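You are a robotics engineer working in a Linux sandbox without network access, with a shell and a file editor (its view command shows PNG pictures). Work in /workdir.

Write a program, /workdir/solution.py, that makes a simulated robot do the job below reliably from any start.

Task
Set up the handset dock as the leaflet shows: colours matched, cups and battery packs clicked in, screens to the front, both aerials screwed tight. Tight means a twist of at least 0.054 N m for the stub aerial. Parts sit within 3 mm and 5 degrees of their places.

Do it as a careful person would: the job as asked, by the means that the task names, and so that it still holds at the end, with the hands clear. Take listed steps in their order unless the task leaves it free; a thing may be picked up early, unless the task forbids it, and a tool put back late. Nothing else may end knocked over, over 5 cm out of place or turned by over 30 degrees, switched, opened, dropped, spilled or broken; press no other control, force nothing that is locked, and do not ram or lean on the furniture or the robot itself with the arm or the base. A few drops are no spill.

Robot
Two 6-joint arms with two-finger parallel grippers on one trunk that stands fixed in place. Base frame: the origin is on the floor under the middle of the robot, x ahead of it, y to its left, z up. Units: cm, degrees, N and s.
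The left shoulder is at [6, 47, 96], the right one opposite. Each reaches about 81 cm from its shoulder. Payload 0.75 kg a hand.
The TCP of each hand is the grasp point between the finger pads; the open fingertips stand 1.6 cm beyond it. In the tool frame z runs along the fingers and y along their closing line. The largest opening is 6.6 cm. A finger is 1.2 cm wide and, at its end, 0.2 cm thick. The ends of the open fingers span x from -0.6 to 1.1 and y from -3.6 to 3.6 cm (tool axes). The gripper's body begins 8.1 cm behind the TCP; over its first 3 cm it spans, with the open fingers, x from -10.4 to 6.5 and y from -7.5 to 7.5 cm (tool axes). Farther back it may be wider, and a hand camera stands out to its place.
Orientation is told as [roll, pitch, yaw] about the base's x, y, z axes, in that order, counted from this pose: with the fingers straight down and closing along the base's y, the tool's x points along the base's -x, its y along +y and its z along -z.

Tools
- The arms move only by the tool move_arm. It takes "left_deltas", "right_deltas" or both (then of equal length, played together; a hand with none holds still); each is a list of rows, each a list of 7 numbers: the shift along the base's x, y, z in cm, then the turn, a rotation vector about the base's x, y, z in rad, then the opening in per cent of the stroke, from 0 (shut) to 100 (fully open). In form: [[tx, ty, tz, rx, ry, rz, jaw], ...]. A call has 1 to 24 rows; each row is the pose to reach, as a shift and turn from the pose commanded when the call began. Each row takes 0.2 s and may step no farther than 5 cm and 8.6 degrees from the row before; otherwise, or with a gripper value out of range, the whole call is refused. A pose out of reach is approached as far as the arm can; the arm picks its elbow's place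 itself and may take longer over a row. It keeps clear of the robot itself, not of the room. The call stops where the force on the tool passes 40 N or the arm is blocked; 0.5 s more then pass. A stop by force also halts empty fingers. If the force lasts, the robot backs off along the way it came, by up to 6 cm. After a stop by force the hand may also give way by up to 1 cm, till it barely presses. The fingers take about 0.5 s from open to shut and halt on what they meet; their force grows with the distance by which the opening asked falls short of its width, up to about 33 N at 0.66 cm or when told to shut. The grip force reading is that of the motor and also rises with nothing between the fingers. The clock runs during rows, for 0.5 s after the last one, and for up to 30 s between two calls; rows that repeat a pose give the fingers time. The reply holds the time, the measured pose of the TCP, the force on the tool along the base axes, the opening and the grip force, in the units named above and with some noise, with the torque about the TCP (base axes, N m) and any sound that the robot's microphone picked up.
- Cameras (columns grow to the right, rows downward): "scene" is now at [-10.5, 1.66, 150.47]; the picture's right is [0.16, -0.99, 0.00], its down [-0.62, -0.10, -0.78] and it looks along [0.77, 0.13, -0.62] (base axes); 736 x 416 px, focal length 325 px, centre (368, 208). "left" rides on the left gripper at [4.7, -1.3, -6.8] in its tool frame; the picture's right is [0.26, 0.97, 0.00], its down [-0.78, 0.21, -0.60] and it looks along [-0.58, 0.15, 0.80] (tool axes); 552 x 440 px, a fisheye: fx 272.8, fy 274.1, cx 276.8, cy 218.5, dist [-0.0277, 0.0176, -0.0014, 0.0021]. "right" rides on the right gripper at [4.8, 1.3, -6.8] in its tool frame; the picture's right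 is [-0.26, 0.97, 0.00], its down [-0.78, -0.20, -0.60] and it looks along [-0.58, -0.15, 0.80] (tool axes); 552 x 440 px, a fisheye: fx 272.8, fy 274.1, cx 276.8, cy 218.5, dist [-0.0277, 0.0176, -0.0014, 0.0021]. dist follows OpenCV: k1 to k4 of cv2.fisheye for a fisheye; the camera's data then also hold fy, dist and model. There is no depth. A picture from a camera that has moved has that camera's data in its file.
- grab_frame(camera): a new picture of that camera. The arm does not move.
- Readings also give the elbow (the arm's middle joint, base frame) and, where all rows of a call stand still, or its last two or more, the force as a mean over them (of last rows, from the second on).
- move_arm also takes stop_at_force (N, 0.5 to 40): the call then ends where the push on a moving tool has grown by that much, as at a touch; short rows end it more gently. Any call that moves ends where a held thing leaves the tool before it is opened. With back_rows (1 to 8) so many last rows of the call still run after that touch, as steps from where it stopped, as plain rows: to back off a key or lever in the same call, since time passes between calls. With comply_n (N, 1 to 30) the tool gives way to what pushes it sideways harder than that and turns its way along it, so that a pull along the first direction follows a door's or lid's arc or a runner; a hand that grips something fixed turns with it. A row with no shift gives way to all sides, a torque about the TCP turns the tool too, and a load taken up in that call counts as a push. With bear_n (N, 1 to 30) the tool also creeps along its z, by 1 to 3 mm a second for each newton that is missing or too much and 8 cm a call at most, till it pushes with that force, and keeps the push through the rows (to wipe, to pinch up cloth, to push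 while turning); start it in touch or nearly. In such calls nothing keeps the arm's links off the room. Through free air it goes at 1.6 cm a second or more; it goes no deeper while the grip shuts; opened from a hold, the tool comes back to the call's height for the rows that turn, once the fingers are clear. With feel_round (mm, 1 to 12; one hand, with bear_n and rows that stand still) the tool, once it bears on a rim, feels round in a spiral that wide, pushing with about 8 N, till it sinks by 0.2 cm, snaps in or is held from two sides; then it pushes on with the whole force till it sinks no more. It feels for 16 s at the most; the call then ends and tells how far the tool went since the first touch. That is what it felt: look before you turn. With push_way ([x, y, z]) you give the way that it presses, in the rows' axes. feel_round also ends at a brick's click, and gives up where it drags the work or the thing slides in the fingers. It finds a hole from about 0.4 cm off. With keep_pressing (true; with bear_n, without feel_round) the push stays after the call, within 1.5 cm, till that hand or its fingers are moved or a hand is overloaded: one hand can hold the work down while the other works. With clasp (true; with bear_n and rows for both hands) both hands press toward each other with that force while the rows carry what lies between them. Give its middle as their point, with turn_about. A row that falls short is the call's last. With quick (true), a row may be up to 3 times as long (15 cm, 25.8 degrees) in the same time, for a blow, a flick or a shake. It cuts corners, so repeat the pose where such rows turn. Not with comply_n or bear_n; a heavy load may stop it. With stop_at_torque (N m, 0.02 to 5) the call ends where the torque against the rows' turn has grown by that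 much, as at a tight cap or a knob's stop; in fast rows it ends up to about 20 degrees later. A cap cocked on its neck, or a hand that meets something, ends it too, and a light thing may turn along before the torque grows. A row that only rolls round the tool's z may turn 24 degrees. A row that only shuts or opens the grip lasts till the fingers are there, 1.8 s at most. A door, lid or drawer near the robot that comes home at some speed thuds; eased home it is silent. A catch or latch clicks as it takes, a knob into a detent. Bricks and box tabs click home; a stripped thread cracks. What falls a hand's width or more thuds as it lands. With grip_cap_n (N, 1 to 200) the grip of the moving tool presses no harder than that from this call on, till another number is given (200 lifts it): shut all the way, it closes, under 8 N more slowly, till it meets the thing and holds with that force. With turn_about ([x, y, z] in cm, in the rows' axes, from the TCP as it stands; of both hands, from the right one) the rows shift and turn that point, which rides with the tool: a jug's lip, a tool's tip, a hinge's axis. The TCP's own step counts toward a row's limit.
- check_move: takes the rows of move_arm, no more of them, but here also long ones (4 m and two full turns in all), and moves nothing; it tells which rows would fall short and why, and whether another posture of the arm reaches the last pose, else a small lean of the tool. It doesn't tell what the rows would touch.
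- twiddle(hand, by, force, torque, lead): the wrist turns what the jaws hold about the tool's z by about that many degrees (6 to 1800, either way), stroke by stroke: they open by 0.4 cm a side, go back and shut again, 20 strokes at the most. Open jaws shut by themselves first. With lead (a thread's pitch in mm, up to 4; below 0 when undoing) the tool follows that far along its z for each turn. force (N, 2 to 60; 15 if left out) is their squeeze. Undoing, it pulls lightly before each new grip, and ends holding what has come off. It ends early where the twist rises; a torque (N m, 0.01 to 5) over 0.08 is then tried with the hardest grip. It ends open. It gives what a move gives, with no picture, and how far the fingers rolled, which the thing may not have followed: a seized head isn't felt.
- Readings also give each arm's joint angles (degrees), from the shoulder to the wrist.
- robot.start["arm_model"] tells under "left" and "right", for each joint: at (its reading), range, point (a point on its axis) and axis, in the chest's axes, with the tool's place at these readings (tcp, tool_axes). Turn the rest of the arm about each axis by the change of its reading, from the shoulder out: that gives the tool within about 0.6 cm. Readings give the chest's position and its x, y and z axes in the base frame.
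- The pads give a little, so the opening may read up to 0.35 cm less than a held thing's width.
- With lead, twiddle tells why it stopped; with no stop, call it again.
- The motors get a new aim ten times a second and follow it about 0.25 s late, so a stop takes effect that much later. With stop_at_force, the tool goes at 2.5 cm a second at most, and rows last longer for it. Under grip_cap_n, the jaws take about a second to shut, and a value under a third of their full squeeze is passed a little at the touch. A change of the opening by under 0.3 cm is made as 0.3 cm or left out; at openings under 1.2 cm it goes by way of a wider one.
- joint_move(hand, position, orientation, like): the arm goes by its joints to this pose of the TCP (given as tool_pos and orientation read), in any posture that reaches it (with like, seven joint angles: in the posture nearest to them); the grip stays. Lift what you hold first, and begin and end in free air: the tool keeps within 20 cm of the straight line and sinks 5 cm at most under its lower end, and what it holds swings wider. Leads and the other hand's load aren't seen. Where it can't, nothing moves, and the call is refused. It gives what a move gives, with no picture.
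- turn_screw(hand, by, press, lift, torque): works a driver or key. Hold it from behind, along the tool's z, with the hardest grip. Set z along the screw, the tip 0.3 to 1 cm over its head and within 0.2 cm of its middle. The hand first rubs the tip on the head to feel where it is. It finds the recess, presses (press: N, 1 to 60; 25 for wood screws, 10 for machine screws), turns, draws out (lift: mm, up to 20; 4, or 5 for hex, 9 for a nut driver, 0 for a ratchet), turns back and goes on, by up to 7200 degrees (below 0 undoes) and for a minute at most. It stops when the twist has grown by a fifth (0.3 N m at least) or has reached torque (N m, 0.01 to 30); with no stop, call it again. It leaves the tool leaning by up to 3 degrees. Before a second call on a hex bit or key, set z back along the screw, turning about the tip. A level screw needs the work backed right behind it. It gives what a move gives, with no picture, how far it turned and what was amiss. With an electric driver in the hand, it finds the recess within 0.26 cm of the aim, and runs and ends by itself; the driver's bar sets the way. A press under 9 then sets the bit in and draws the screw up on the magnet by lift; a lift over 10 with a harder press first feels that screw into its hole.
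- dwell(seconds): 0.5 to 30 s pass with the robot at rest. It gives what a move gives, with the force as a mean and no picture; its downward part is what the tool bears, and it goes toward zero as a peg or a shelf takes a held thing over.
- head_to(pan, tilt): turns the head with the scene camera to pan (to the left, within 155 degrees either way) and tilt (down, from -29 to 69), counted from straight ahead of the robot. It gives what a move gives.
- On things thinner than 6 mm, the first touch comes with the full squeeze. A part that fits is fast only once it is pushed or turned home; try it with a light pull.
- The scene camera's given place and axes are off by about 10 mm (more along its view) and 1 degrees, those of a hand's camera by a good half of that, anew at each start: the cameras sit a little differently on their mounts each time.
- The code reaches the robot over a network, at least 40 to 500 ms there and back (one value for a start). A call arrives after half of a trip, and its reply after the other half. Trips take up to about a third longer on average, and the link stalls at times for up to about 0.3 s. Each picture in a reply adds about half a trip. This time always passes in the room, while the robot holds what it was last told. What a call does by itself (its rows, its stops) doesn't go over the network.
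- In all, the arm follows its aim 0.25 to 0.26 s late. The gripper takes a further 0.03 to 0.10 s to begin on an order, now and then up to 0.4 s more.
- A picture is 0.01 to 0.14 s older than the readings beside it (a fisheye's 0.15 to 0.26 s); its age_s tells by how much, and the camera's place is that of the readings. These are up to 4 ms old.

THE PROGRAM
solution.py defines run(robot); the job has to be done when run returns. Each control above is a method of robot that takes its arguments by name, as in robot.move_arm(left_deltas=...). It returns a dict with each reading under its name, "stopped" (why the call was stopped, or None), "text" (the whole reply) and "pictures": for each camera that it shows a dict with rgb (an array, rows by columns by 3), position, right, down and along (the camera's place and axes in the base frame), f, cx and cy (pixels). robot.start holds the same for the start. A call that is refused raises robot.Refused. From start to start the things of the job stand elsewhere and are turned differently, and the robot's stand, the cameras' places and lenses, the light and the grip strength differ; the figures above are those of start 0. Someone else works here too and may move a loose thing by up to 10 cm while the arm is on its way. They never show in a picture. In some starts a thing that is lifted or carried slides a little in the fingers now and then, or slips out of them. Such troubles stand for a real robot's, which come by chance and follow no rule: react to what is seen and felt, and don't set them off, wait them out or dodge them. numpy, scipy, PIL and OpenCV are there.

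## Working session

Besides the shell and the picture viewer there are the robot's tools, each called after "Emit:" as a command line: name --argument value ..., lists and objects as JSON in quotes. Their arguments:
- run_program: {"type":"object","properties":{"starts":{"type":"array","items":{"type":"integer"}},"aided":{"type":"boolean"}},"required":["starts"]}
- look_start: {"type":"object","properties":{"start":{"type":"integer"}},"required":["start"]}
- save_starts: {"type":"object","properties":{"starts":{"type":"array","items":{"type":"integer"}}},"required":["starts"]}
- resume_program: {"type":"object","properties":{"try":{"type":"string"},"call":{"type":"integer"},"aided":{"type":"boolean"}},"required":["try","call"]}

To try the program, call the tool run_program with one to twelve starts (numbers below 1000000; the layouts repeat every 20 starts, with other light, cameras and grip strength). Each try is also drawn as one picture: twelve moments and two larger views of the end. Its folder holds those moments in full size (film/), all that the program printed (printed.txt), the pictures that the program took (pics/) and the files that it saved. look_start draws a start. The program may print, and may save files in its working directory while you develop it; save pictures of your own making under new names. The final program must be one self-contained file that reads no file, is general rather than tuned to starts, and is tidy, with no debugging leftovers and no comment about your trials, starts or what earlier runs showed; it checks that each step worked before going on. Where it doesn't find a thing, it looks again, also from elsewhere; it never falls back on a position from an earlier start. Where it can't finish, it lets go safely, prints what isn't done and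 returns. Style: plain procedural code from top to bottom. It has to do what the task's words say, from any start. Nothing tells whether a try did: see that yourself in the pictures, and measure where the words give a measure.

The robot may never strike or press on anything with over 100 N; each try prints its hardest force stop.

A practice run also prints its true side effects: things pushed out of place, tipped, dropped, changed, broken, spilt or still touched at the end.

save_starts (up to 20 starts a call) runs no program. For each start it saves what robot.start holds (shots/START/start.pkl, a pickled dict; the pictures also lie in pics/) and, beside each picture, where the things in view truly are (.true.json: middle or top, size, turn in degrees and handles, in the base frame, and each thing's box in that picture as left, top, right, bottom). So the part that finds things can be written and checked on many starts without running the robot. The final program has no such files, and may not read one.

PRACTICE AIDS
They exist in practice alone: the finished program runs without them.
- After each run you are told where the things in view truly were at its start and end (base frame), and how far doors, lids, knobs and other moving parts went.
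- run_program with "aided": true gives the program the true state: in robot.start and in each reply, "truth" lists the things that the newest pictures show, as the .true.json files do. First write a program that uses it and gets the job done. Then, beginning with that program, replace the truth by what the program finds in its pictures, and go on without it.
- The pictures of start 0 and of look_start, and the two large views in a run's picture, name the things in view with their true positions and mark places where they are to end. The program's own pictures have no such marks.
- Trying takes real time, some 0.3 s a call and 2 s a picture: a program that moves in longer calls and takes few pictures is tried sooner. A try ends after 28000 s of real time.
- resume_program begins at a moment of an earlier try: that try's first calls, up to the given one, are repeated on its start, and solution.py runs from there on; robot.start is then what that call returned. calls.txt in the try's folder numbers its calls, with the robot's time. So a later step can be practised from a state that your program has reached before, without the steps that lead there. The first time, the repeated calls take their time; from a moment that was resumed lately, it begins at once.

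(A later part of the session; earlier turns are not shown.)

```bash
cd /workdir && cat src/b_shapes.py
```

```text
# ---------------------------------------------------------------- the kit

PAINT = dict(blue=(42, 70, 118), green=(42, 92, 58), yellow=(140, 115, 40), black=(34, 35, 36), orange=(180, 110, 62),
             grey=(60, 64, 69), hole=(16, 16, 17), brass=(125, 105, 48), wood=(128, 115, 87), table=(122, 117, 88),
             panel=(40, 38, 32), screen=(85, 95, 80), window=(70, 32, 32))
TINTS = ("other", "blue", "green", "yellow", "black", "orange")
BAYS = {"blue": 11.0, "green": 1.0, "yellow": -9.0}
STUDS = {"left": (4.43, 14.8), "right": (4.43, -14.8)}
DOCK_TOP, POCKET_DEPTH, CUP_FLOOR, BAY_FLOOR, NUT_HEIGHT, STUD_HEIGHT = 2.92, 0.68, 0.8, 0.36, 0.28, 1.05
HOLE_DEPTH = 2.22
BOARD_LOW, BOARD_HIGH, BOARD_THICKNESS = np.array([-18.5, -43]), np.array([11.5, 43]), 0.6


def box(xs, ys, zs, bevel=0):
    """The corners of a box with these bounds and with its edges bevelled."""
    points = grid(xs, ys, zs)
    inward = np.sign(points.mean(0) - points)
    return np.vstack([points + bevel * inward * (1 - axis) for axis in np.eye(3)])


def rod(x, y, *profile, sides=24):
    """The corners of an upright rod that has these heights and radii."""
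    angles = 2 * np.pi * np.arange(sides) / sides
    return np.array([[x + radius * np.cos(angle), y + radius * np.sin(angle), z] for z, radius in profile for angle in angles])


def label(xs, ys, zs, facing):
    """The corners of a patch of paint, which is taken as a very flat pyramid."""
    return np.vstack([grid(xs, ys, zs), grid(xs, ys, zs).mean(0) + 0.02 * facing])


def dock_solids():
    top, floor = DOCK_TOP, DOCK_TOP - POCKET_DEPTH
    solids = [(box((side * 6, side * 1.95), (-16.5, 16.5), (0, top)), "grey") for side in (-1, 1)]
    cuts = [-16.5] + sorted(y + side * 3.14 for y in BAYS.values() for side in (-1, 1)) + [16.5]
    solids += [(box((-1.95, 1.95), cuts[k:k + 2], (0, floor if k % 2 else top)), "grey") for k in range(7)]
    for colour, y in BAYS.items():
        solids += [(label((-5.02, -2.38), (y - 4.1, y + 3.13), [top], Z), colour),
                   (rod(-3.6, y - 5, (top, 0.42), (top + 0.01, 0), sides=12), "hole")]
        solids += [(label((-0.31, 0.31), (y + k - 0.16, y + k + 0.16), [floor], Z), "brass") for k in (-0.8, 0, 0.8)]
    for x, y in STUDS.values():
        solids += [(rod(x, y, (top, 0.55), (top + NUT_HEIGHT, 0.55), sides=6), "brass"),
                   (rod(x, y, (top, 0.22), (top + STUD_HEIGHT, 0.22), sides=12), "brass")]
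    return solids


def cup_solids(colour):
    solids = [box((-1.9, 1.9), (-3.1, 3.1), (0, CUP_FLOOR), 0.08), box((-1.9, -1.52), (-2.68, 2.68), (CUP_FLOOR, 2.57)),
              np.vstack([box((1.9, inner), (-2.68, 2.68), (CUP_FLOOR, top)) for inner, top in ((1.38, 3.95), (1.6, 4.2))])]
    solids += [np.vstack([box((-1.9, 1.9), (side * 3.1, side * inner), (CUP_FLOOR, top)) for inner, top in ((2.68, 3.95), (2.88, 4.2))])
               for side in (-1, 1)]
    return [(points, colour) for points in solids]


def handset_solids(colour):
    solids = [box((-1.3, 1.3), (-2.58, 2.58), ends, 0.15) for ends in ((0, 4.09), (10.33, 13))]
    solids += [box((-1.3, 1.3), (side * 2.58, side * 1.89), (0.3, 12.7), 0.1) for side in (-1, 1)]
    solids += [box((-1.3, BAY_FLOOR), (-2.58, 2.58), (0.3, 12.7), 0.14)]
    return [(points, colour) for points in solids] + [
        (label([BAY_FLOOR], (-1.59, 1.59), (4.39, 10), X), "black"), (label([1.3], (-0.91, 0.91), (10.72, 11.35), X), "orange"),
        (label([-1.3], (-2.33, 2.33), (0.7, 12.33), -X), "panel"), (label([-1.32], (-2.02, 2.02), (7.35, 12), -X), "screen"),
        (label((-0.68, 0.68), (-1.68, 1.68), [13], Z), "window")]


def pack_solids():
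    return [(box((0, 1.2), (-1.8, 1.8), (-3.02, 3.02), 0.08), "black"), (box((1, 1.8), (-2.09, 2.09), (-3.29, 3.29), 0.09), "black"),
            (label([1.8], (-0.93, 0.93), (2.29, 3.21), X), "orange")]


def stylus_solids(colour):
    return [(rod(0, 0, (0, 0.2), (0.5, 0.36), (8.4, 0.36)), colour), (rod(0, 0, (8.4, 0.52), (9.8, 0.52), (10, 0.33)), colour)]


def aerial_solids():
    return [(rod(0, 0, (0, 0.79), (1.45, 0.79)), "black"), (rod(0, 0, (1.45, 0.68), (8.85, 0.48), (9.2, 0.27)), "black")]


def outline(hull):
    """Rows for points along the edges of a convex solid: place, direction, and the normals of the two faces that meet there."""
    rows = [np.zeros((0, 12))]
    for facet, k in grid(np.arange(len(hull.simplices)), np.arange(3)):
        normals = hull.equations[[facet, hull.neighbors[facet, k]], :3]
        if facet < hull.neighbors[facet, k] and norm(normals[0] - normals[1]) > 0.2:
            start, end = hull.points[np.delete(hull.simplices[facet], k)]
            axis = np.abs(end - start).argmax()
            spacing = max(0.2, np.ptp(hull.points, axis=0).max() / 100)
            low, high = sorted([start[axis] / spacing + 0.37, end[axis] / spacing + 0.37])
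            shares = ((np.arange(np.ceil(low), high) - 0.37) * spacing - start[axis]) / (end - start)[axis]
            rest = np.r_[(end - start) / norm(end - start), normals.ravel()]
            rows.append(np.c_[start + np.outer(shares, end - start), np.tile(rest, (len(shares), 1))])
    return np.vstack(rows)


def add_thing(name, kind, solids):
    """Enters a thing that is made of convex solids, each given by its corners and its paint."""
    hulls, paints = [ConvexHull(points) for points, _ in solids], [paint for _, paint in solids]
    planes = [np.unique(hull.equations.round(6), axis=0) for hull in hulls]
    edges = np.vstack([outline(hull) for hull in hulls])
    low, high = np.array([hull.min_bound for hull in hulls]), np.array([hull.max_bound for hull in hulls])
    THINGS[name] = dict(
        name=name, kind=kind, is_rod=kind in ("stylus", "aerial"), low=low, high=high,
        middle=(low.min(0) + high.max(0)) / 2, half=(high.max(0) - low.min(0)) / 2,
        planes=np.vstack(planes), owner=np.repeat(np.arange(len(planes)), [len(some) for some in planes]),
        outline=edges[np.unique(np.c_[edges[:, :3], edges[:, 6:9] + edges[:, 9:]].round(3), axis=0, return_index=True)[1]],
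        paint=np.log(np.array([PAINT[paint] for paint in paints]) + 10.0),
        tint=np.array([TINTS.index(paint) if paint in TINTS else 0 for paint in paints]), on=None, at=None, last_seen=None, failed=[], done=False)


def add_kit():
    add_thing("table", "ground", [(box((-22, 50), (-65, 65), (-3, -BOARD_THICKNESS)), "table")])
    add_thing("board", "ground", [(box(*zip(BOARD_LOW, BOARD_HIGH), (-BOARD_THICKNESS, 0)), "wood")])
    add_thing("rack", "fixture", [(box((-12, -9), (-38.5, -22.5), (0, 2.15)), "wood")])
    add_thing("dock", "fixture", dock_solids())
    for thing in THINGS.values():
        thing["at"] = np.eye(4)
    for colour in BAYS:
        add_thing(colour + " handset", "handset", handset_solids(colour))
        add_thing(colour + " cup", "cup", cup_solids(colour))
        add_thing(colour + " stylus", "stylus", stylus_solids(colour))
    for number in "123":
        add_thing("pack " + number, "pack", pack_solids())
    for number in "12":
        add_thing("aerial " + number, "aerial", aerial_solids())


def of_kind(*kinds):
    return [thing for thing in THINGS.values() if thing["kind"] in kinds]


def parts():
    return of_kind("handset", "cup", "stylus", "pack", "aerial")


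def anchor(name):
    """The pose of what a thing rides on: a hand, another thing, or (None) the room."""
    if name in HANDS:
        return tool(name)
    return np.eye(4) if name is None else where(THINGS[name])


def where(thing):
    return anchor(thing["on"]) @ thing["at"]


def set_pose(thing, pose):
    thing["at"] = inv(anchor(thing["on"])) @ pose


def attach(thing, name, pose=None):
    pose = where(thing) if pose is None else pose
    thing["on"] = name
    set_pose(thing, pose)


def rides_on(thing, name):
    return thing["on"] == name or (thing["on"] in THINGS and rides_on(THINGS[thing["on"]], name))


def is_placed(thing):
    return thing["at"] is not None and (thing["on"] not in THINGS or is_placed(THINGS[thing["on"]]))


def placed():
    return [thing for thing in THINGS.values() if is_placed(thing)]


def centre(thing):
    return apply(where(thing), thing["middle"])


def corners(thing):
    return thing["middle"] + thing["half"] * grid(*[(-1, 1)] * 3)


def riders(thing):
    return [other for other in THINGS.values() if other["on"] == thing["name"]]


def overhang(thing, poses):
    """How far what rides on the thing reaches below the thing itself in these poses."""
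    points = np.vstack([corners(thing)] + [apply(other["at"], corners(other)) for other in riders(thing)])
    heights = apply(poses, points)[..., 2]
    return heights[..., :8].min(-1) - heights.min(-1)


def ground_height(places):
    """The height of the table, the board or the dock under these places."""
    on_board = ((places[..., :2] > BOARD_LOW) & (places[..., :2] < BOARD_HIGH)).all(-1)
    on_dock = (np.abs(apply(inv(where(THINGS["dock"])), places)[..., :2]) < THINGS["dock"]["half"][:2]).all(-1)
    return np.where(on_dock, DOCK_TOP, np.where(on_board, 0, -BOARD_THICKNESS))


# For each kind, the ways it can rest: which of its axes then points up, and what it costs to set it down so.
RESTS = dict(handset=[(X, 0.0), (Z, 0.5), (-X, 0.2), (Y, None), (-Y, None)],
             cup=[(Z, 0.0), (Y, 0.3), (-Y, 0.3), (X, 0.3), (-X, 0.3), (-Z, None)],
             pack=[(X, 0.0), (-X, None), (Z, 1.0), (-Z, 1.0)],
             aerial=[(Z, 0.5), (X, None)],
             stylus=[(Z, None), (X, 1.0)])


def resting(thing, up, places):
    """Poses of the thing with this axis up and its middle over the places (x, y, yaw in degrees)."""
    tip = np.cross(up, Z) * np.pi / 2 if abs(up @ Z) < 0.5 else X * np.pi * (up @ Z < 0)
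    spots = places * [1, 1, 0]
    spots[:, 2] = ground_height(spots) + abs(up @ thing["half"])
    if thing["kind"] == "stylus" and up @ Z > 0.5:
        spots[:, 2] += 0.4
    poses = frame(place=spots) @ turn(Z, places[:, 2]) @ frame(rot(tip)) @ shift(*-thing["middle"])
    return lifted(poses, overhang(thing, poses))
```

```bash
cd /workdir && cat src/c_vision.py
```

```text
# ---------------------------------------------------------------- pictures

def project(picture, points):
    """Pixels of points that are given in the camera's axes."""
    x, y, z = points[..., 0], points[..., 1], points[..., 2]
    if "dist" in picture:
        k1, k2, k3, k4 = picture["dist"]
        off_axis = np.hypot(x, y) + 1e-9
        angle = np.minimum(np.arctan2(off_axis, z), 1.7)
        square = angle * angle
        scale = angle * (1 + square * (k1 + square * (k2 + square * (k3 + square * k4)))) / off_axis
    else:
        scale = 1 / np.maximum(z, 1e-3)
    return np.stack([picture["f"] * scale * x + picture["cx"], picture.get("fy", picture["f"]) * scale * y + picture["cy"]], -1)


def pixels(picture, points):
    return project(picture, apply(inv(picture["pose"]), points))


def lookup(image, places):
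    """The image at these pixels; beyond the frame, at its border."""
    height, width = image.shape[:2]
    return image[np.clip(places[..., 1] + 0.5, 0, height - 1).astype(int), np.clip(places[..., 0] + 0.5, 0, width - 1).astype(int)]


def paint_hull(image, places, value, grow=0):
    hull = cv2.convexHull(np.clip(places, -2000, 2000).round().astype(np.int32))
    cv2.fillConvexPoly(image, hull, value)
    if grow:
        cv2.polylines(image, [hull], True, value, 2 * grow + 1)


def given_pose(picture):
    left, _, right = np.linalg.svd(np.stack([picture["right"], picture["down"], picture["along"]], 1))
    return frame(left @ right, picture["position"])


def grab(camera):
    picture = dict(LINK["robot"].grab_frame(camera=camera)["pictures"][camera])
    picture["log"] = cv2.GaussianBlur(np.log(np.asarray(picture["rgb"], np.float32) + 10), (0, 0), 0.6)
    picture["hidden"] = np.ones(picture["log"].shape[:2], np.uint8)
    picture["hidden"][4:-4, 4:-4] = 0
    picture["pose"] = given_pose(picture)
    dev_picture(camera, picture)  # DEV
    return picture


def look(hand):
    """A picture from the hand's camera, with its true pose and with what the robot hides marked."""
    picture, arm = grab(hand), ARM[hand]
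    picture["joints"] = solve_joints(inv(SHOULDER[hand]) @ picture["pose"] @ inv(arm["given_mount"]))
    picture["pose"] = tool(hand, picture["joints"]) @ arm["mount"]
    hidden = picture["hidden"]
    rows, columns = np.indices(hidden.shape)
    hidden[np.hypot(columns - picture["cx"], rows - picture["cy"]) > 276] = 1
    heights = np.linspace(FINGER[0, 0], FINGER[-1, 0], 16)
    half, inner, outer = (np.interp(-heights, -FINGER[:, 0], FINGER[:, k]) for k in (1, 2, 3))
    for side in (-1, 1):
        rings = np.stack([np.c_[PAD[0] + edge * half, side * (opening(hand) / 2 + face), heights]
                          for edge in (-1, 0, 1) for face in (inner, outer)], 1)
        rings = project(picture, apply(inv(arm["mount"]), rings))
        for k in range(len(rings) - 1):
            paint_hull(hidden, rings[k:k + 2].reshape(-1, 2), 1, 4)
    other = other_hand(hand)
    centres, radii = arm_spheres(other, sensed(other)[None], opening(other))
    for point, radius in zip(apply(inv(picture["pose"]), centres[0]), radii):
        if point[2] > radius:
            place = project(picture, point).round().astype(int)
            cv2.circle(hidden, tuple(place.tolist()), int(1.2 * picture["f"] * (radius + 0.7) / norm(point)), 1, -1)
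    return picture


def tints(picture):
    """For each pixel, its number in TINTS; the board's wood tells the light and the colour cast."""
    if "tints" not in picture:
        places = pixels(picture, grid(np.arange(-17, 11, 1.0), np.arange(-42, 43, 1.0), [0.0]))
        seen = lookup(picture["log"], places[lookup(picture["hidden"], places) == 0]) - np.log(np.array(PAINT["wood"]) + 10)
        seen = seen[np.ptp(seen, axis=1) < 0.35]
        if len(seen) > 30:
            LINK["light"] = np.median(seen[seen.mean(1) >= np.percentile(seen.mean(1), 60)], 0)
        red, green, blue = np.moveaxis(picture["log"] - LINK.get("light", 0), -1, 0)
        picture["tints"] = np.select(
            [(blue - red > 0.4) & (blue - green > 0.18), (green - red > 0.25) & (green - blue > 0.12),
             (red - green > 0.29) & (green - blue > 0.18), green - blue > 0.5,
             (red + green + blue < 3 * np.log(72)) & (green - blue < 0.22)],
            [TINTS.index(name) for name in ("blue", "green", "orange", "yellow", "black")], 0).astype(np.uint8)
    return picture["tints"]


# ---------------------------------------------------------------- what the things should look like

def cast_at(thing, eye, rays):
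    """Which rays (in the thing's axes) meet it, how far away, and on which of its planes."""
    inverse = 1 / np.where(np.abs(rays) < 1e-9, 1e-9, rays)
    first, second = ((thing["middle"] + side * thing["half"] - eye) * inverse for side in (-1, 1))
    index = np.flatnonzero(np.maximum(np.minimum(first, second).max(1), 0) <= np.maximum(first, second).min(1))
    planes, owner = thing["planes"], thing["owner"]
    slope = planes[:, :3] @ rays[index].T + 1e-12
    depth = -(planes @ np.r_[eye, 1])[:, None] / slope
    entering, starts = np.where(slope < 0, depth, -np.inf), np.flatnonzero(np.diff(owner, prepend=-1))
    near, far = np.maximum.reduceat(entering, starts), np.minimum.reduceat(np.where(slope < 0, np.inf, depth), starts)
    near[(near > far) | (near < 0)] = np.inf
    hit = np.isfinite(near.min(0))
    return index[hit], near.min(0)[hit], np.where(owner[:, None] == near.argmin(0), entering, -np.inf).argmax(0)[hit]


def cast(scene, eye, rays):
    """What each ray meets first in a scene, which is a list of things with their poses."""
    count = len(rays)
    seen = dict(depth=np.full(count, 1e3), paint=np.full((count, 3), 4.9), tint=np.zeros(count, int),
                normal=np.zeros((count, 3)), name=np.full(count, "", object))
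    for thing, pose in scene:
        index, depth, plane = cast_at(thing, (eye - pose[:3, 3]) @ pose[:3, :3], rays @ pose[:3, :3])
        nearer = depth < seen["depth"][index]
        index, solid = index[nearer], thing["owner"][plane[nearer]]
        seen["depth"][index], seen["normal"][index] = depth[nearer], thing["planes"][plane[nearer], :3] @ pose[:3, :3].T
        seen["paint"][index], seen["tint"][index], seen["name"][index] = thing["paint"][solid], thing["tint"][solid], thing["name"]
    return seen


def present_scene():
    return [(thing, where(thing)) for thing in placed()]


def visible_edges(picture, camera, scene, thing):
    """The points of the thing's outline that should show as edges, with the change of colour across each."""
    pose, eye, into_camera = where(thing), camera[:3, 3], inv(camera)
    points, along, first, second = np.split(thing["outline"], 4, axis=1)
    facing = [((apply(inv(pose), eye) - points) * normal).sum(1) > 0 for normal in (first, second)]
    is_crease = facing[0] & facing[1] & ((first * second).sum(1) < 0.6)
    points, along = apply(pose, points), along @ pose[:3, :3].T
    across = np.cross(along, unit(points - eye))
    keep = (is_crease | (facing[0] != facing[1])) & (norm(across) > 0.12)
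    keep &= lookup(picture["hidden"], project(picture, apply(into_camera, points))) == 0
    points, along, across, length = points[keep], along[keep], unit(across[keep]), norm(across[keep])
    distance = norm(points - eye)
    step = np.maximum(0.05, 0.0025 * distance)
    one, two = (cast(scene, eye, unit(points - eye + side * step[:, None] * across)) for side in (1, -1))
    keep = distance - np.minimum(one["depth"], two["depth"]) < 0.12 + 5 * step
    keep &= (one["name"] == thing["name"]) | (two["name"] == thing["name"])
    colour = one["paint"] - two["paint"]
    shade = np.log((1.63 + np.maximum(one["normal"][:, 2], -0.4)) / (1.63 + np.maximum(two["normal"][:, 2], -0.4)))
    keep &= ((np.abs(colour).max(1) > 0.05) | (norm(one["normal"] - two["normal"]) > 0.9)
             | ((np.abs(one["depth"] - two["depth"]) > 0.5) & (np.abs(shade) > 0.1)))
    points, along, across = points[keep], along[keep], across[keep]
    places = project(picture, apply(into_camera, points))
    normal = unit(project(picture, apply(into_camera, points + 0.01 * along)) - places)[:, ::-1] * [-1, 1]
    rate = ((project(picture, apply(into_camera, points + 0.01 * across)) - places) * normal).sum(1)[:, None] / 0.01
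    return dict(points=points, places=places, normal=normal * np.sign(rate), rate=across * np.abs(rate),
                colour=colour[keep], shade=shade[keep], length=np.minimum(2.5 * length[keep], 1))


def edge_response(picture, edges, reach):
    """How well the picture shows each expected edge at offsets across it, and how much each edge counts."""
    offsets = np.arange(-reach - 1, reach + 1.1, 0.5)
    line = edges["places"][:, None] + offsets[:, None] * edges["normal"][:, None]
    profile = 0
    for aside in (-1.5, 0, 1.5):
        places = (line + aside * edges["normal"][:, None, ::-1] * [-1, 1]).astype(np.float32)
        profile = profile + cv2.remap(picture["log"], places, None, cv2.INTER_LINEAR, borderMode=cv2.BORDER_REPLICATE) / 3
    change = profile[:, 4:] - profile[:, :-4]
    hue = edges["colour"] - edges["colour"].mean(1, keepdims=True)
    light, vivid = edges["colour"].mean(1) + edges["shade"], norm(hue) > 0.3
    trust = np.where(np.abs(light) > 0.25, light, 0) * np.where(vivid, 0.3, 1)
    response = (change * hue[:, None]).sum(2) + trust[:, None] * change.mean(2)
    response /= np.maximum(0.7 * (norm(hue) ** 2 + trust * light), 1e-3)[:, None]
    plain = (norm(hue) < 0.15) & (trust == 0)
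    response[plain] = np.abs(change[plain].mean(2)) / 0.25
    weight = np.where(vivid, 1, np.clip(np.abs(light), 0.3, 1) * np.where(plain, 0.5, 1))
    return offsets[2:-2], np.maximum(response, 0), weight * edges["length"]


def likeliest_edge(offsets, response, expected, blur):
    """The offset of the best edge near the expected one, and how sure it is."""
    left, middle, right = response[:, :-2], response[:, 1:-1], response[:, 2:]
    score = ((middle >= left) & (middle > right)) * np.minimum(middle, 1) ** 1.5
    score = score * np.exp(-0.5 * ((offsets[1:-1] - expected[:, None]) / blur) ** 2)
    best = np.arange(len(score)), score.argmax(1)
    fine = 0.5 * (left[best] - right[best]) / np.minimum(left[best] - 2 * middle[best] + right[best], -1e-6)
    return offsets[1:-1][best[1]] + 0.5 * np.clip(fine, -1, 1), score[best] ** 2 / (score.sum(1) + 0.05)


def leeway(place, angle, axes=np.eye(3)):
    """The weights that hold a pose to its expected place (cm) and turn (degrees) along these axes."""
    return block_diag(*(axes / (np.ones(3) * spread) ** 2 @ axes.T for spread in (place, np.radians(angle))))


FIXED = leeway(1e-3, 1e-2)
SLIDING = leeway([0.7, 0.7, 0.03], [0.2, 0.2, 8])
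LOOSE = leeway(0.5, 6)
DOCK_LEEWAY = leeway([0.2, 0.2, 0.01], [0.05, 0.05, 1])
CAMERA_LEEWAY = leeway(0.13, 0.18)


def fit(pictures, movable, blur=6, camera_leeway=CAMERA_LEEWAY):
    """Moves things, given with their leeway, till their edges lie on those of the pictures.

    Each gets "shown", how many of its edges between two colours were looked for, "support", the share of them
    that was found, and a "credit" for all edges found less those missed.
    Returns the cameras' poses, which give way a little too.
    """
    things = [thing for thing, _ in movable]
    poses = [where(thing) for thing in things] + [picture["pose"] for picture in pictures]
    pivots = [centre(thing) for thing in things] + [picture["pose"][:3, 3] for picture in pictures]
    prior = block_diag(*[weights for _, weights in movable], *[camera_leeway] * len(pictures))
    steps = np.zeros((len(poses), 6))
    cameras = poses[len(things):]
    for width in np.r_[np.geomspace(blur, 1, 1 + int(np.ceil(np.log(blur) / 0.6))), 1]:
        scene, found = present_scene(), []
        for j, k in grid(np.arange(len(things)), np.arange(len(things), len(poses))):
            edges = visible_edges(pictures[k - len(things)], cameras[k - len(things)], scene, things[j])
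            if len(edges["points"]):
                slopes = np.zeros((len(edges["points"]), len(poses), 6))
                for index, sign in ((j, 1), (k, -1)):
                    slopes[:, index] = sign * np.c_[edges["rate"], np.cross(edges["points"] - pivots[index], edges["rate"])]
                offsets, response, weight = edge_response(pictures[k - len(things)], edges, int(2 * width + 2))
                found.append((slopes.reshape(len(weight), -1), response, weight, np.full(len(weight), j),
                              norm(edges["rate"]), norm(edges["colour"]) > 0.05, edges["length"]))
        if not found:
            for thing in things:
                thing.update(support=0, shown=0, credit=0)
            break
        slopes, response, weight, owner, scale, painted, length = (np.concatenate(column) for column in zip(*found))
        change = np.zeros(steps.size)
        for _ in range(3):
            target, sure = likeliest_edge(offsets, response, slopes @ change, width)
            weighted = slopes.T * weight * sure / (2 * width) ** 2
            change = np.linalg.solve(weighted @ slopes + prior, weighted @ target - prior @ steps.ravel())
        steps += change.reshape(-1, 6)
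        met = (response * (np.abs(offsets - (slopes @ change)[:, None]) < np.maximum(0.8, 0.05 * scale)[:, None])).max(1) > 0.4
        for j, thing in enumerate(things):
            set_pose(thing, moved(poses[j], steps[j], pivots[j]))
            count = weight ** 2 * painted * (owner == j)
            thing.update(shown=count.sum(), support=count @ met / (count.sum() + 3),
                         credit=count @ (met - 0.45) + (0.9 * length * ~painted * (owner == j)) @ (met - 0.3))
        cameras = [moved(*triple) for triple in zip(poses, steps, pivots)][len(things):]
    dev_fit(pictures, movable, poses, steps)  # DEV
    return cameras


def colour_match(pictures, thing):
    """The share of the thing's visible surface that has the colour it should have."""
    points = apply(where(thing), thing["middle"] + thing["half"] * RANDOM.uniform(-1, 1, (800, 3)))
    scene, right, looked_at = present_scene(), 0, 0
    for picture in pictures:
        eye, places = picture["pose"][:3, 3], pixels(picture, points)
        seen = cast(scene, eye, unit(points - eye))
        visible = (seen["name"] == thing["name"]) & (seen["tint"] > 0) & (lookup(picture["hidden"], places) == 0)
        right += (visible & (lookup(tints(picture), places) == seen["tint"])).sum()
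        looked_at += visible.sum()
    return right / (looked_at + 10)


# ---------------------------------------------------------------- searching pictures

def climb(score, poses, spread, point, rounds=5, brood=250):
    """The best pose that random steps of shrinking size, turning about a point of the pose, lead to."""
    for k in range(rounds):
        best = poses[np.argsort(-score(poses))[:8]]
        parents = best[RANDOM.integers(len(best), size=brood)]
        steps = RANDOM.normal(size=(brood, 6)) * spread * 0.1 ** (k / rounds)
        poses = np.concatenate([best, moved(parents, steps, apply(parents, point))])
    scores = score(poses)
    return poses[scores.argmax()], scores.max()


def dock_likeness(picture, views):
    """For poses of the dock in the camera's axes, how well its colours and the wood about it match the picture."""
    if "pattern" not in LINK:
        points = np.r_[grid(np.arange(-9, 9.1, 2.0), np.arange(-19.25, 20, 3.5), [DOCK_TOP]),
                       grid([-4.4, -3.0], np.add.outer(list(BAYS.values()), [-3.2, -1.8, 1.0, 2.3]).ravel(), [DOCK_TOP])]
        paint = cast([(THINGS[name], np.eye(4)) for name in ("board", "dock")], 1e2 * Z, unit(points - 1e2 * Z))["paint"]
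        LINK["pattern"] = points, paint
    points, paint = LINK["pattern"]
    if "soft" not in picture:
        picture["soft"] = cv2.GaussianBlur(picture["log"], (0, 0), 1.5)
    places = project(picture, apply(views, points))
    shown = (lookup(picture["hidden"], places) == 0)[..., None]
    count = shown.sum(1, keepdims=True) + 1e-6
    seen, due = ((colours - (colours * shown).sum(1, keepdims=True) / count) * shown
                 for colours in (lookup(picture["soft"], places), paint))
    seen, due = (colours - 0.6 * colours.mean(2, keepdims=True) for colours in (seen, due))
    match = (seen * due).sum((1, 2)) / np.sqrt((seen ** 2).sum((1, 2)) * (due ** 2).sum((1, 2)) + 1e-6)
    return match * np.minimum(count.ravel() / len(points) * 2, 1)


def evidence(picture, thing):
    """An image that is 1 where the thing's colour shows unexplained, -1 where it can't be, and 0 where unknown."""
    own = tints(picture) == thing["tint"][0]
    covered, explained = np.zeros((2,) + own.shape, np.uint8)
    for other, pose in present_scene():
        if other["kind"] != "ground" and other is not thing:
            for low, high, tint in zip(other["low"], other["high"], other["tint"]):
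                places = pixels(picture, apply(pose, grid(*np.linspace(low, high, 3).T)))
                paint_hull(covered, places, 1)
                if tint == thing["tint"][0]:
                    paint_hull(explained, places, 1, 2)
    image = np.where(own, 1.0 - explained, np.where(np.isin(tints(picture), thing["tint"][thing["tint"] > 0]), 0, 0.7 * covered - 1))
    if thing["tint"][0] == TINTS.index("black"):
        image[own & (covered > 0)] *= 0.3
    return (image * (1 - picture["hidden"])).astype(np.float32)


def silhouette_score(thing, pictures, images, poses):
    """The evidence inside the thing's outline less that close around it, summed over the pictures."""
    inner = thing["half"] * ([0.68, 0.68, 1] if thing["is_rod"] else 1)
    points, areas, is_outer = [], [], []
    for outer, k, side in grid([0, 1], np.arange(3), [-1, 1]):
        half = inner + outer * np.clip(0.7 * inner, 0.6, 1.2)
        counts = np.clip(np.ceil(half * 1.3), 2, 6).astype(int)
        face = grid(*[[side] if j == k else (2 * np.arange(n) + 1) / n - 1 for j, n in enumerate(counts)]) * half
        is_screen = thing["kind"] == "handset" and (outer, k, side) == (0, 0, -1)
        points.append(face + thing["middle"])
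        areas.append(np.tile(side * np.eye(3)[k] * half.prod() / half[k] / len(face) * (not is_screen), (len(face), 1)))
        is_outer += [outer == 1] * len(face)
    points, areas, is_outer = np.vstack(points), np.vstack(areas), np.array(is_outer)
    total = np.zeros(len(poses))
    for picture, image in zip(pictures, images):
        views = inv(picture["pose"]) @ poses
        eyes = inv(views)[:, :3, 3] - thing["middle"]
        seen = lookup(image, project(picture, apply(views, points)))
        seen = np.where(is_outer, -0.6 * np.maximum(seen, 0), seen + 0.6 * np.maximum(seen, 0))
        total += (np.maximum(unit(eyes) @ areas.T, 0) * seen).sum(1) * np.minimum(35 / norm(eyes), 1) ** 2
    return total / (norm(areas[~is_outer]).sum() / 4)


def rest_leeway(thing, pose):
    if thing["kind"] == "stylus" and pose[2, 2] > 0.7:
        return leeway([0.7, 0.7, 0.1], [5, 5, 1])
    if thing["is_rod"] and pose[2, 2] < 0.7:
        return leeway([0.7, 0.7, 0.2], [2, 2, 8])
    return SLIDING


def is_confirmed(thing):
    return thing["support"] > 0.5 and thing["shown"] > 15


def track(hand, picture, thing, weights, spread=2.0):
    """Fits a thing that should lie within its leeway, or so many times that.

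    Returns whether it was found there, or None if too little of it is in view to tell.
    A thing that isn't in the hand also corrects the arm's model for the posture of this, the hand's newest picture.
    """
    expected, is_held = where(thing), rides_on(thing, hand)

    def fit_from(pose):
        set_pose(thing, pose)
        camera = fit([picture], [(thing, weights)], 8, FIXED if is_held else CAMERA_LEEWAY)[0]
        return {key: thing[key] for key in ("at", "support", "shown", "credit")}, camera
    results = [fit_from(expected)]
    if thing["shown"] <= 15:
        set_pose(thing, expected)
        return None
    if thing["support"] < 0.75:
        set_pose(thing, expected)
        steps = spread * RANDOM.multivariate_normal(np.zeros(6), np.linalg.inv(weights), 1500)
        poses = moved(expected, steps, centre(thing))
        if thing["kind"] != "fixture":
            poses = poses[np.argsort(-silhouette_score(thing, [picture], [evidence(picture, thing)], poses))]
        results += [fit_from(pose) for pose in poses[:4]]
    best, camera = max(results, key=lambda result: result[0]["credit"])
    thing.update(best)
    if not is_confirmed(thing) or (thing["kind"] != "fixture" and thing["support"] < 0.8 and colour_match([picture], thing) < 0.5):
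        set_pose(thing, expected)
        return False
    ARM[hand]["base"] = camera @ inv(picture["pose"]) @ ARM[hand]["base"]
    picture["pose"] = camera
    return True


def rough_guesses(thing, pictures, images, low, high):
    """The likeliest resting poses of the thing within these bounds, by its outline alone, with their merits."""
    def score(poses):
        return silhouette_score(thing, pictures, images, poses)
    spacing, is_handset = 0.4 if thing["is_rod"] else 0.8, thing["kind"] == "handset"
    places = grid(np.arange(low[0], high[0], spacing), np.arange(low[1], high[1], spacing), [0.0])
    guesses = []
    for up in [up for up, _ in RESTS[thing["kind"]] if up.sum() > 0 or (is_handset and up[0] < 0)]:
        middles = places + np.outer(ground_height(places) + abs(up @ thing["half"]), Z)
        seen = np.array([lookup(image, pixels(picture, middles)) for picture, image in zip(pictures, images)])
        votes = seen.sum(0) + 1.3 * RANDOM.random(len(places))
        if is_handset:
            votes = np.maximum(votes, 0) + cv2.dilate(seen.sum(0).reshape(len(np.unique(places[:, 0])), -1), np.ones((9, 9))).ravel()
        likely = places[np.argsort(-votes)[:min(450, (votes > 1.31).sum() + 1)]]
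        yaws = [0] if thing["is_rod"] and up[2] else np.arange(0, 360 if is_handset and not up[0] else 180, 15)
        poses = resting(thing, up, (likely[:, None] + np.outer(yaws, Z)).reshape(-1, 3))
        scores = score(poses)
        for _ in range(3):
            if len(poses):
                near = norm(apply(poses, thing["middle"]) - apply(poses[scores.argmax()], thing["middle"])) < 4
                seeds = poses[near][np.argsort(-scores[near])[:8]]
                guesses.append(climb(score, seeds, [0.6, 0.6, 0, 0, 0, 0.12], thing["middle"], 4, 80))
                poses, scores = poses[~near], scores[~near]
    return sorted(guesses, key=lambda guess: -guess[1])


def fitted_flips(thing, pose, pictures):
    """Fits the thing each way round that has this outline. Returns the poses that hold up, each after its credit."""
    results = []
    flips = [np.eye(4), turn(X, 180)] + ([] if thing["is_rod"] else [turn(Y, 180), turn(Z, 180)])
    poses = lifted(pose, -overhang(thing, pose)) @ shift(*thing["middle"]) @ flips @ shift(*-thing["middle"])
    for flipped in [*poses, *[lifted(low, overhang(thing, low)) for low in poses if overhang(thing, low) > 0.3]]:
        if thing["is_rod"] and flipped[2, 2] < -0.7:
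            continue
        set_pose(thing, flipped)
        fit(pictures, [(thing, rest_leeway(thing, flipped))], 4)
        match = colour_match(pictures, thing)
        is_as_before = thing["last_seen"] is not None and norm(between(thing["last_seen"], flipped)[3:]) < 1
        dev_note("   guess", thing["name"], centre(thing), where(thing)[2, :3], thing["support"], thing["shown"], match, thing["credit"] * match ** 2)  # DEV
        if is_confirmed(thing) and match > 0.45 and thing["credit"] > 0:
            results.append((thing["credit"] * match ** 2 * (1.3 if is_as_before else 1), where(thing)))
    return results


def search(thing, pictures, low=BOARD_LOW, high=BOARD_HIGH):
    """Looks for the thing, resting in any way, within these bounds.

    Returns 0 if it wasn't found, and else up to 1, by how much better its pose fits than one that is turned over.
    """
    thing.update(on=None, at=None)
    images = [evidence(picture, thing) for picture in pictures]
    results, first_merit = [], 0
    for pose, merit in rough_guesses(thing, pictures, images, low, high)[:6]:
        middle = apply(pose, thing["middle"])
        if merit < max(0.2, 0.6 * first_merit) or (results and norm(middle - apply(results[0][1], thing["middle"])) > 4):
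            continue
        views = [picture for picture, image in zip(pictures, images) if silhouette_score(thing, [picture], [image], pose[None]) > 0.1]
        views = sorted(views, key=lambda picture: norm(picture["pose"][:3, 3] - middle))[:4]
        if len(views) > 1:
            results = sorted(results + fitted_flips(thing, pose, views), key=lambda result: -result[0])
            first_merit = max(first_merit, merit * bool(results))
    thing["at"] = results[0][1] if results else None
    if not results:
        return 0
    axes = slice(2, 3) if thing["is_rod"] else slice(3)
    rivals = [credit for credit, pose in results if norm((pose - thing["at"])[:3, axes].T).max() > 0.7]
    return max(1 - max(rivals, default=0) / results[0][0], 0.01)
```

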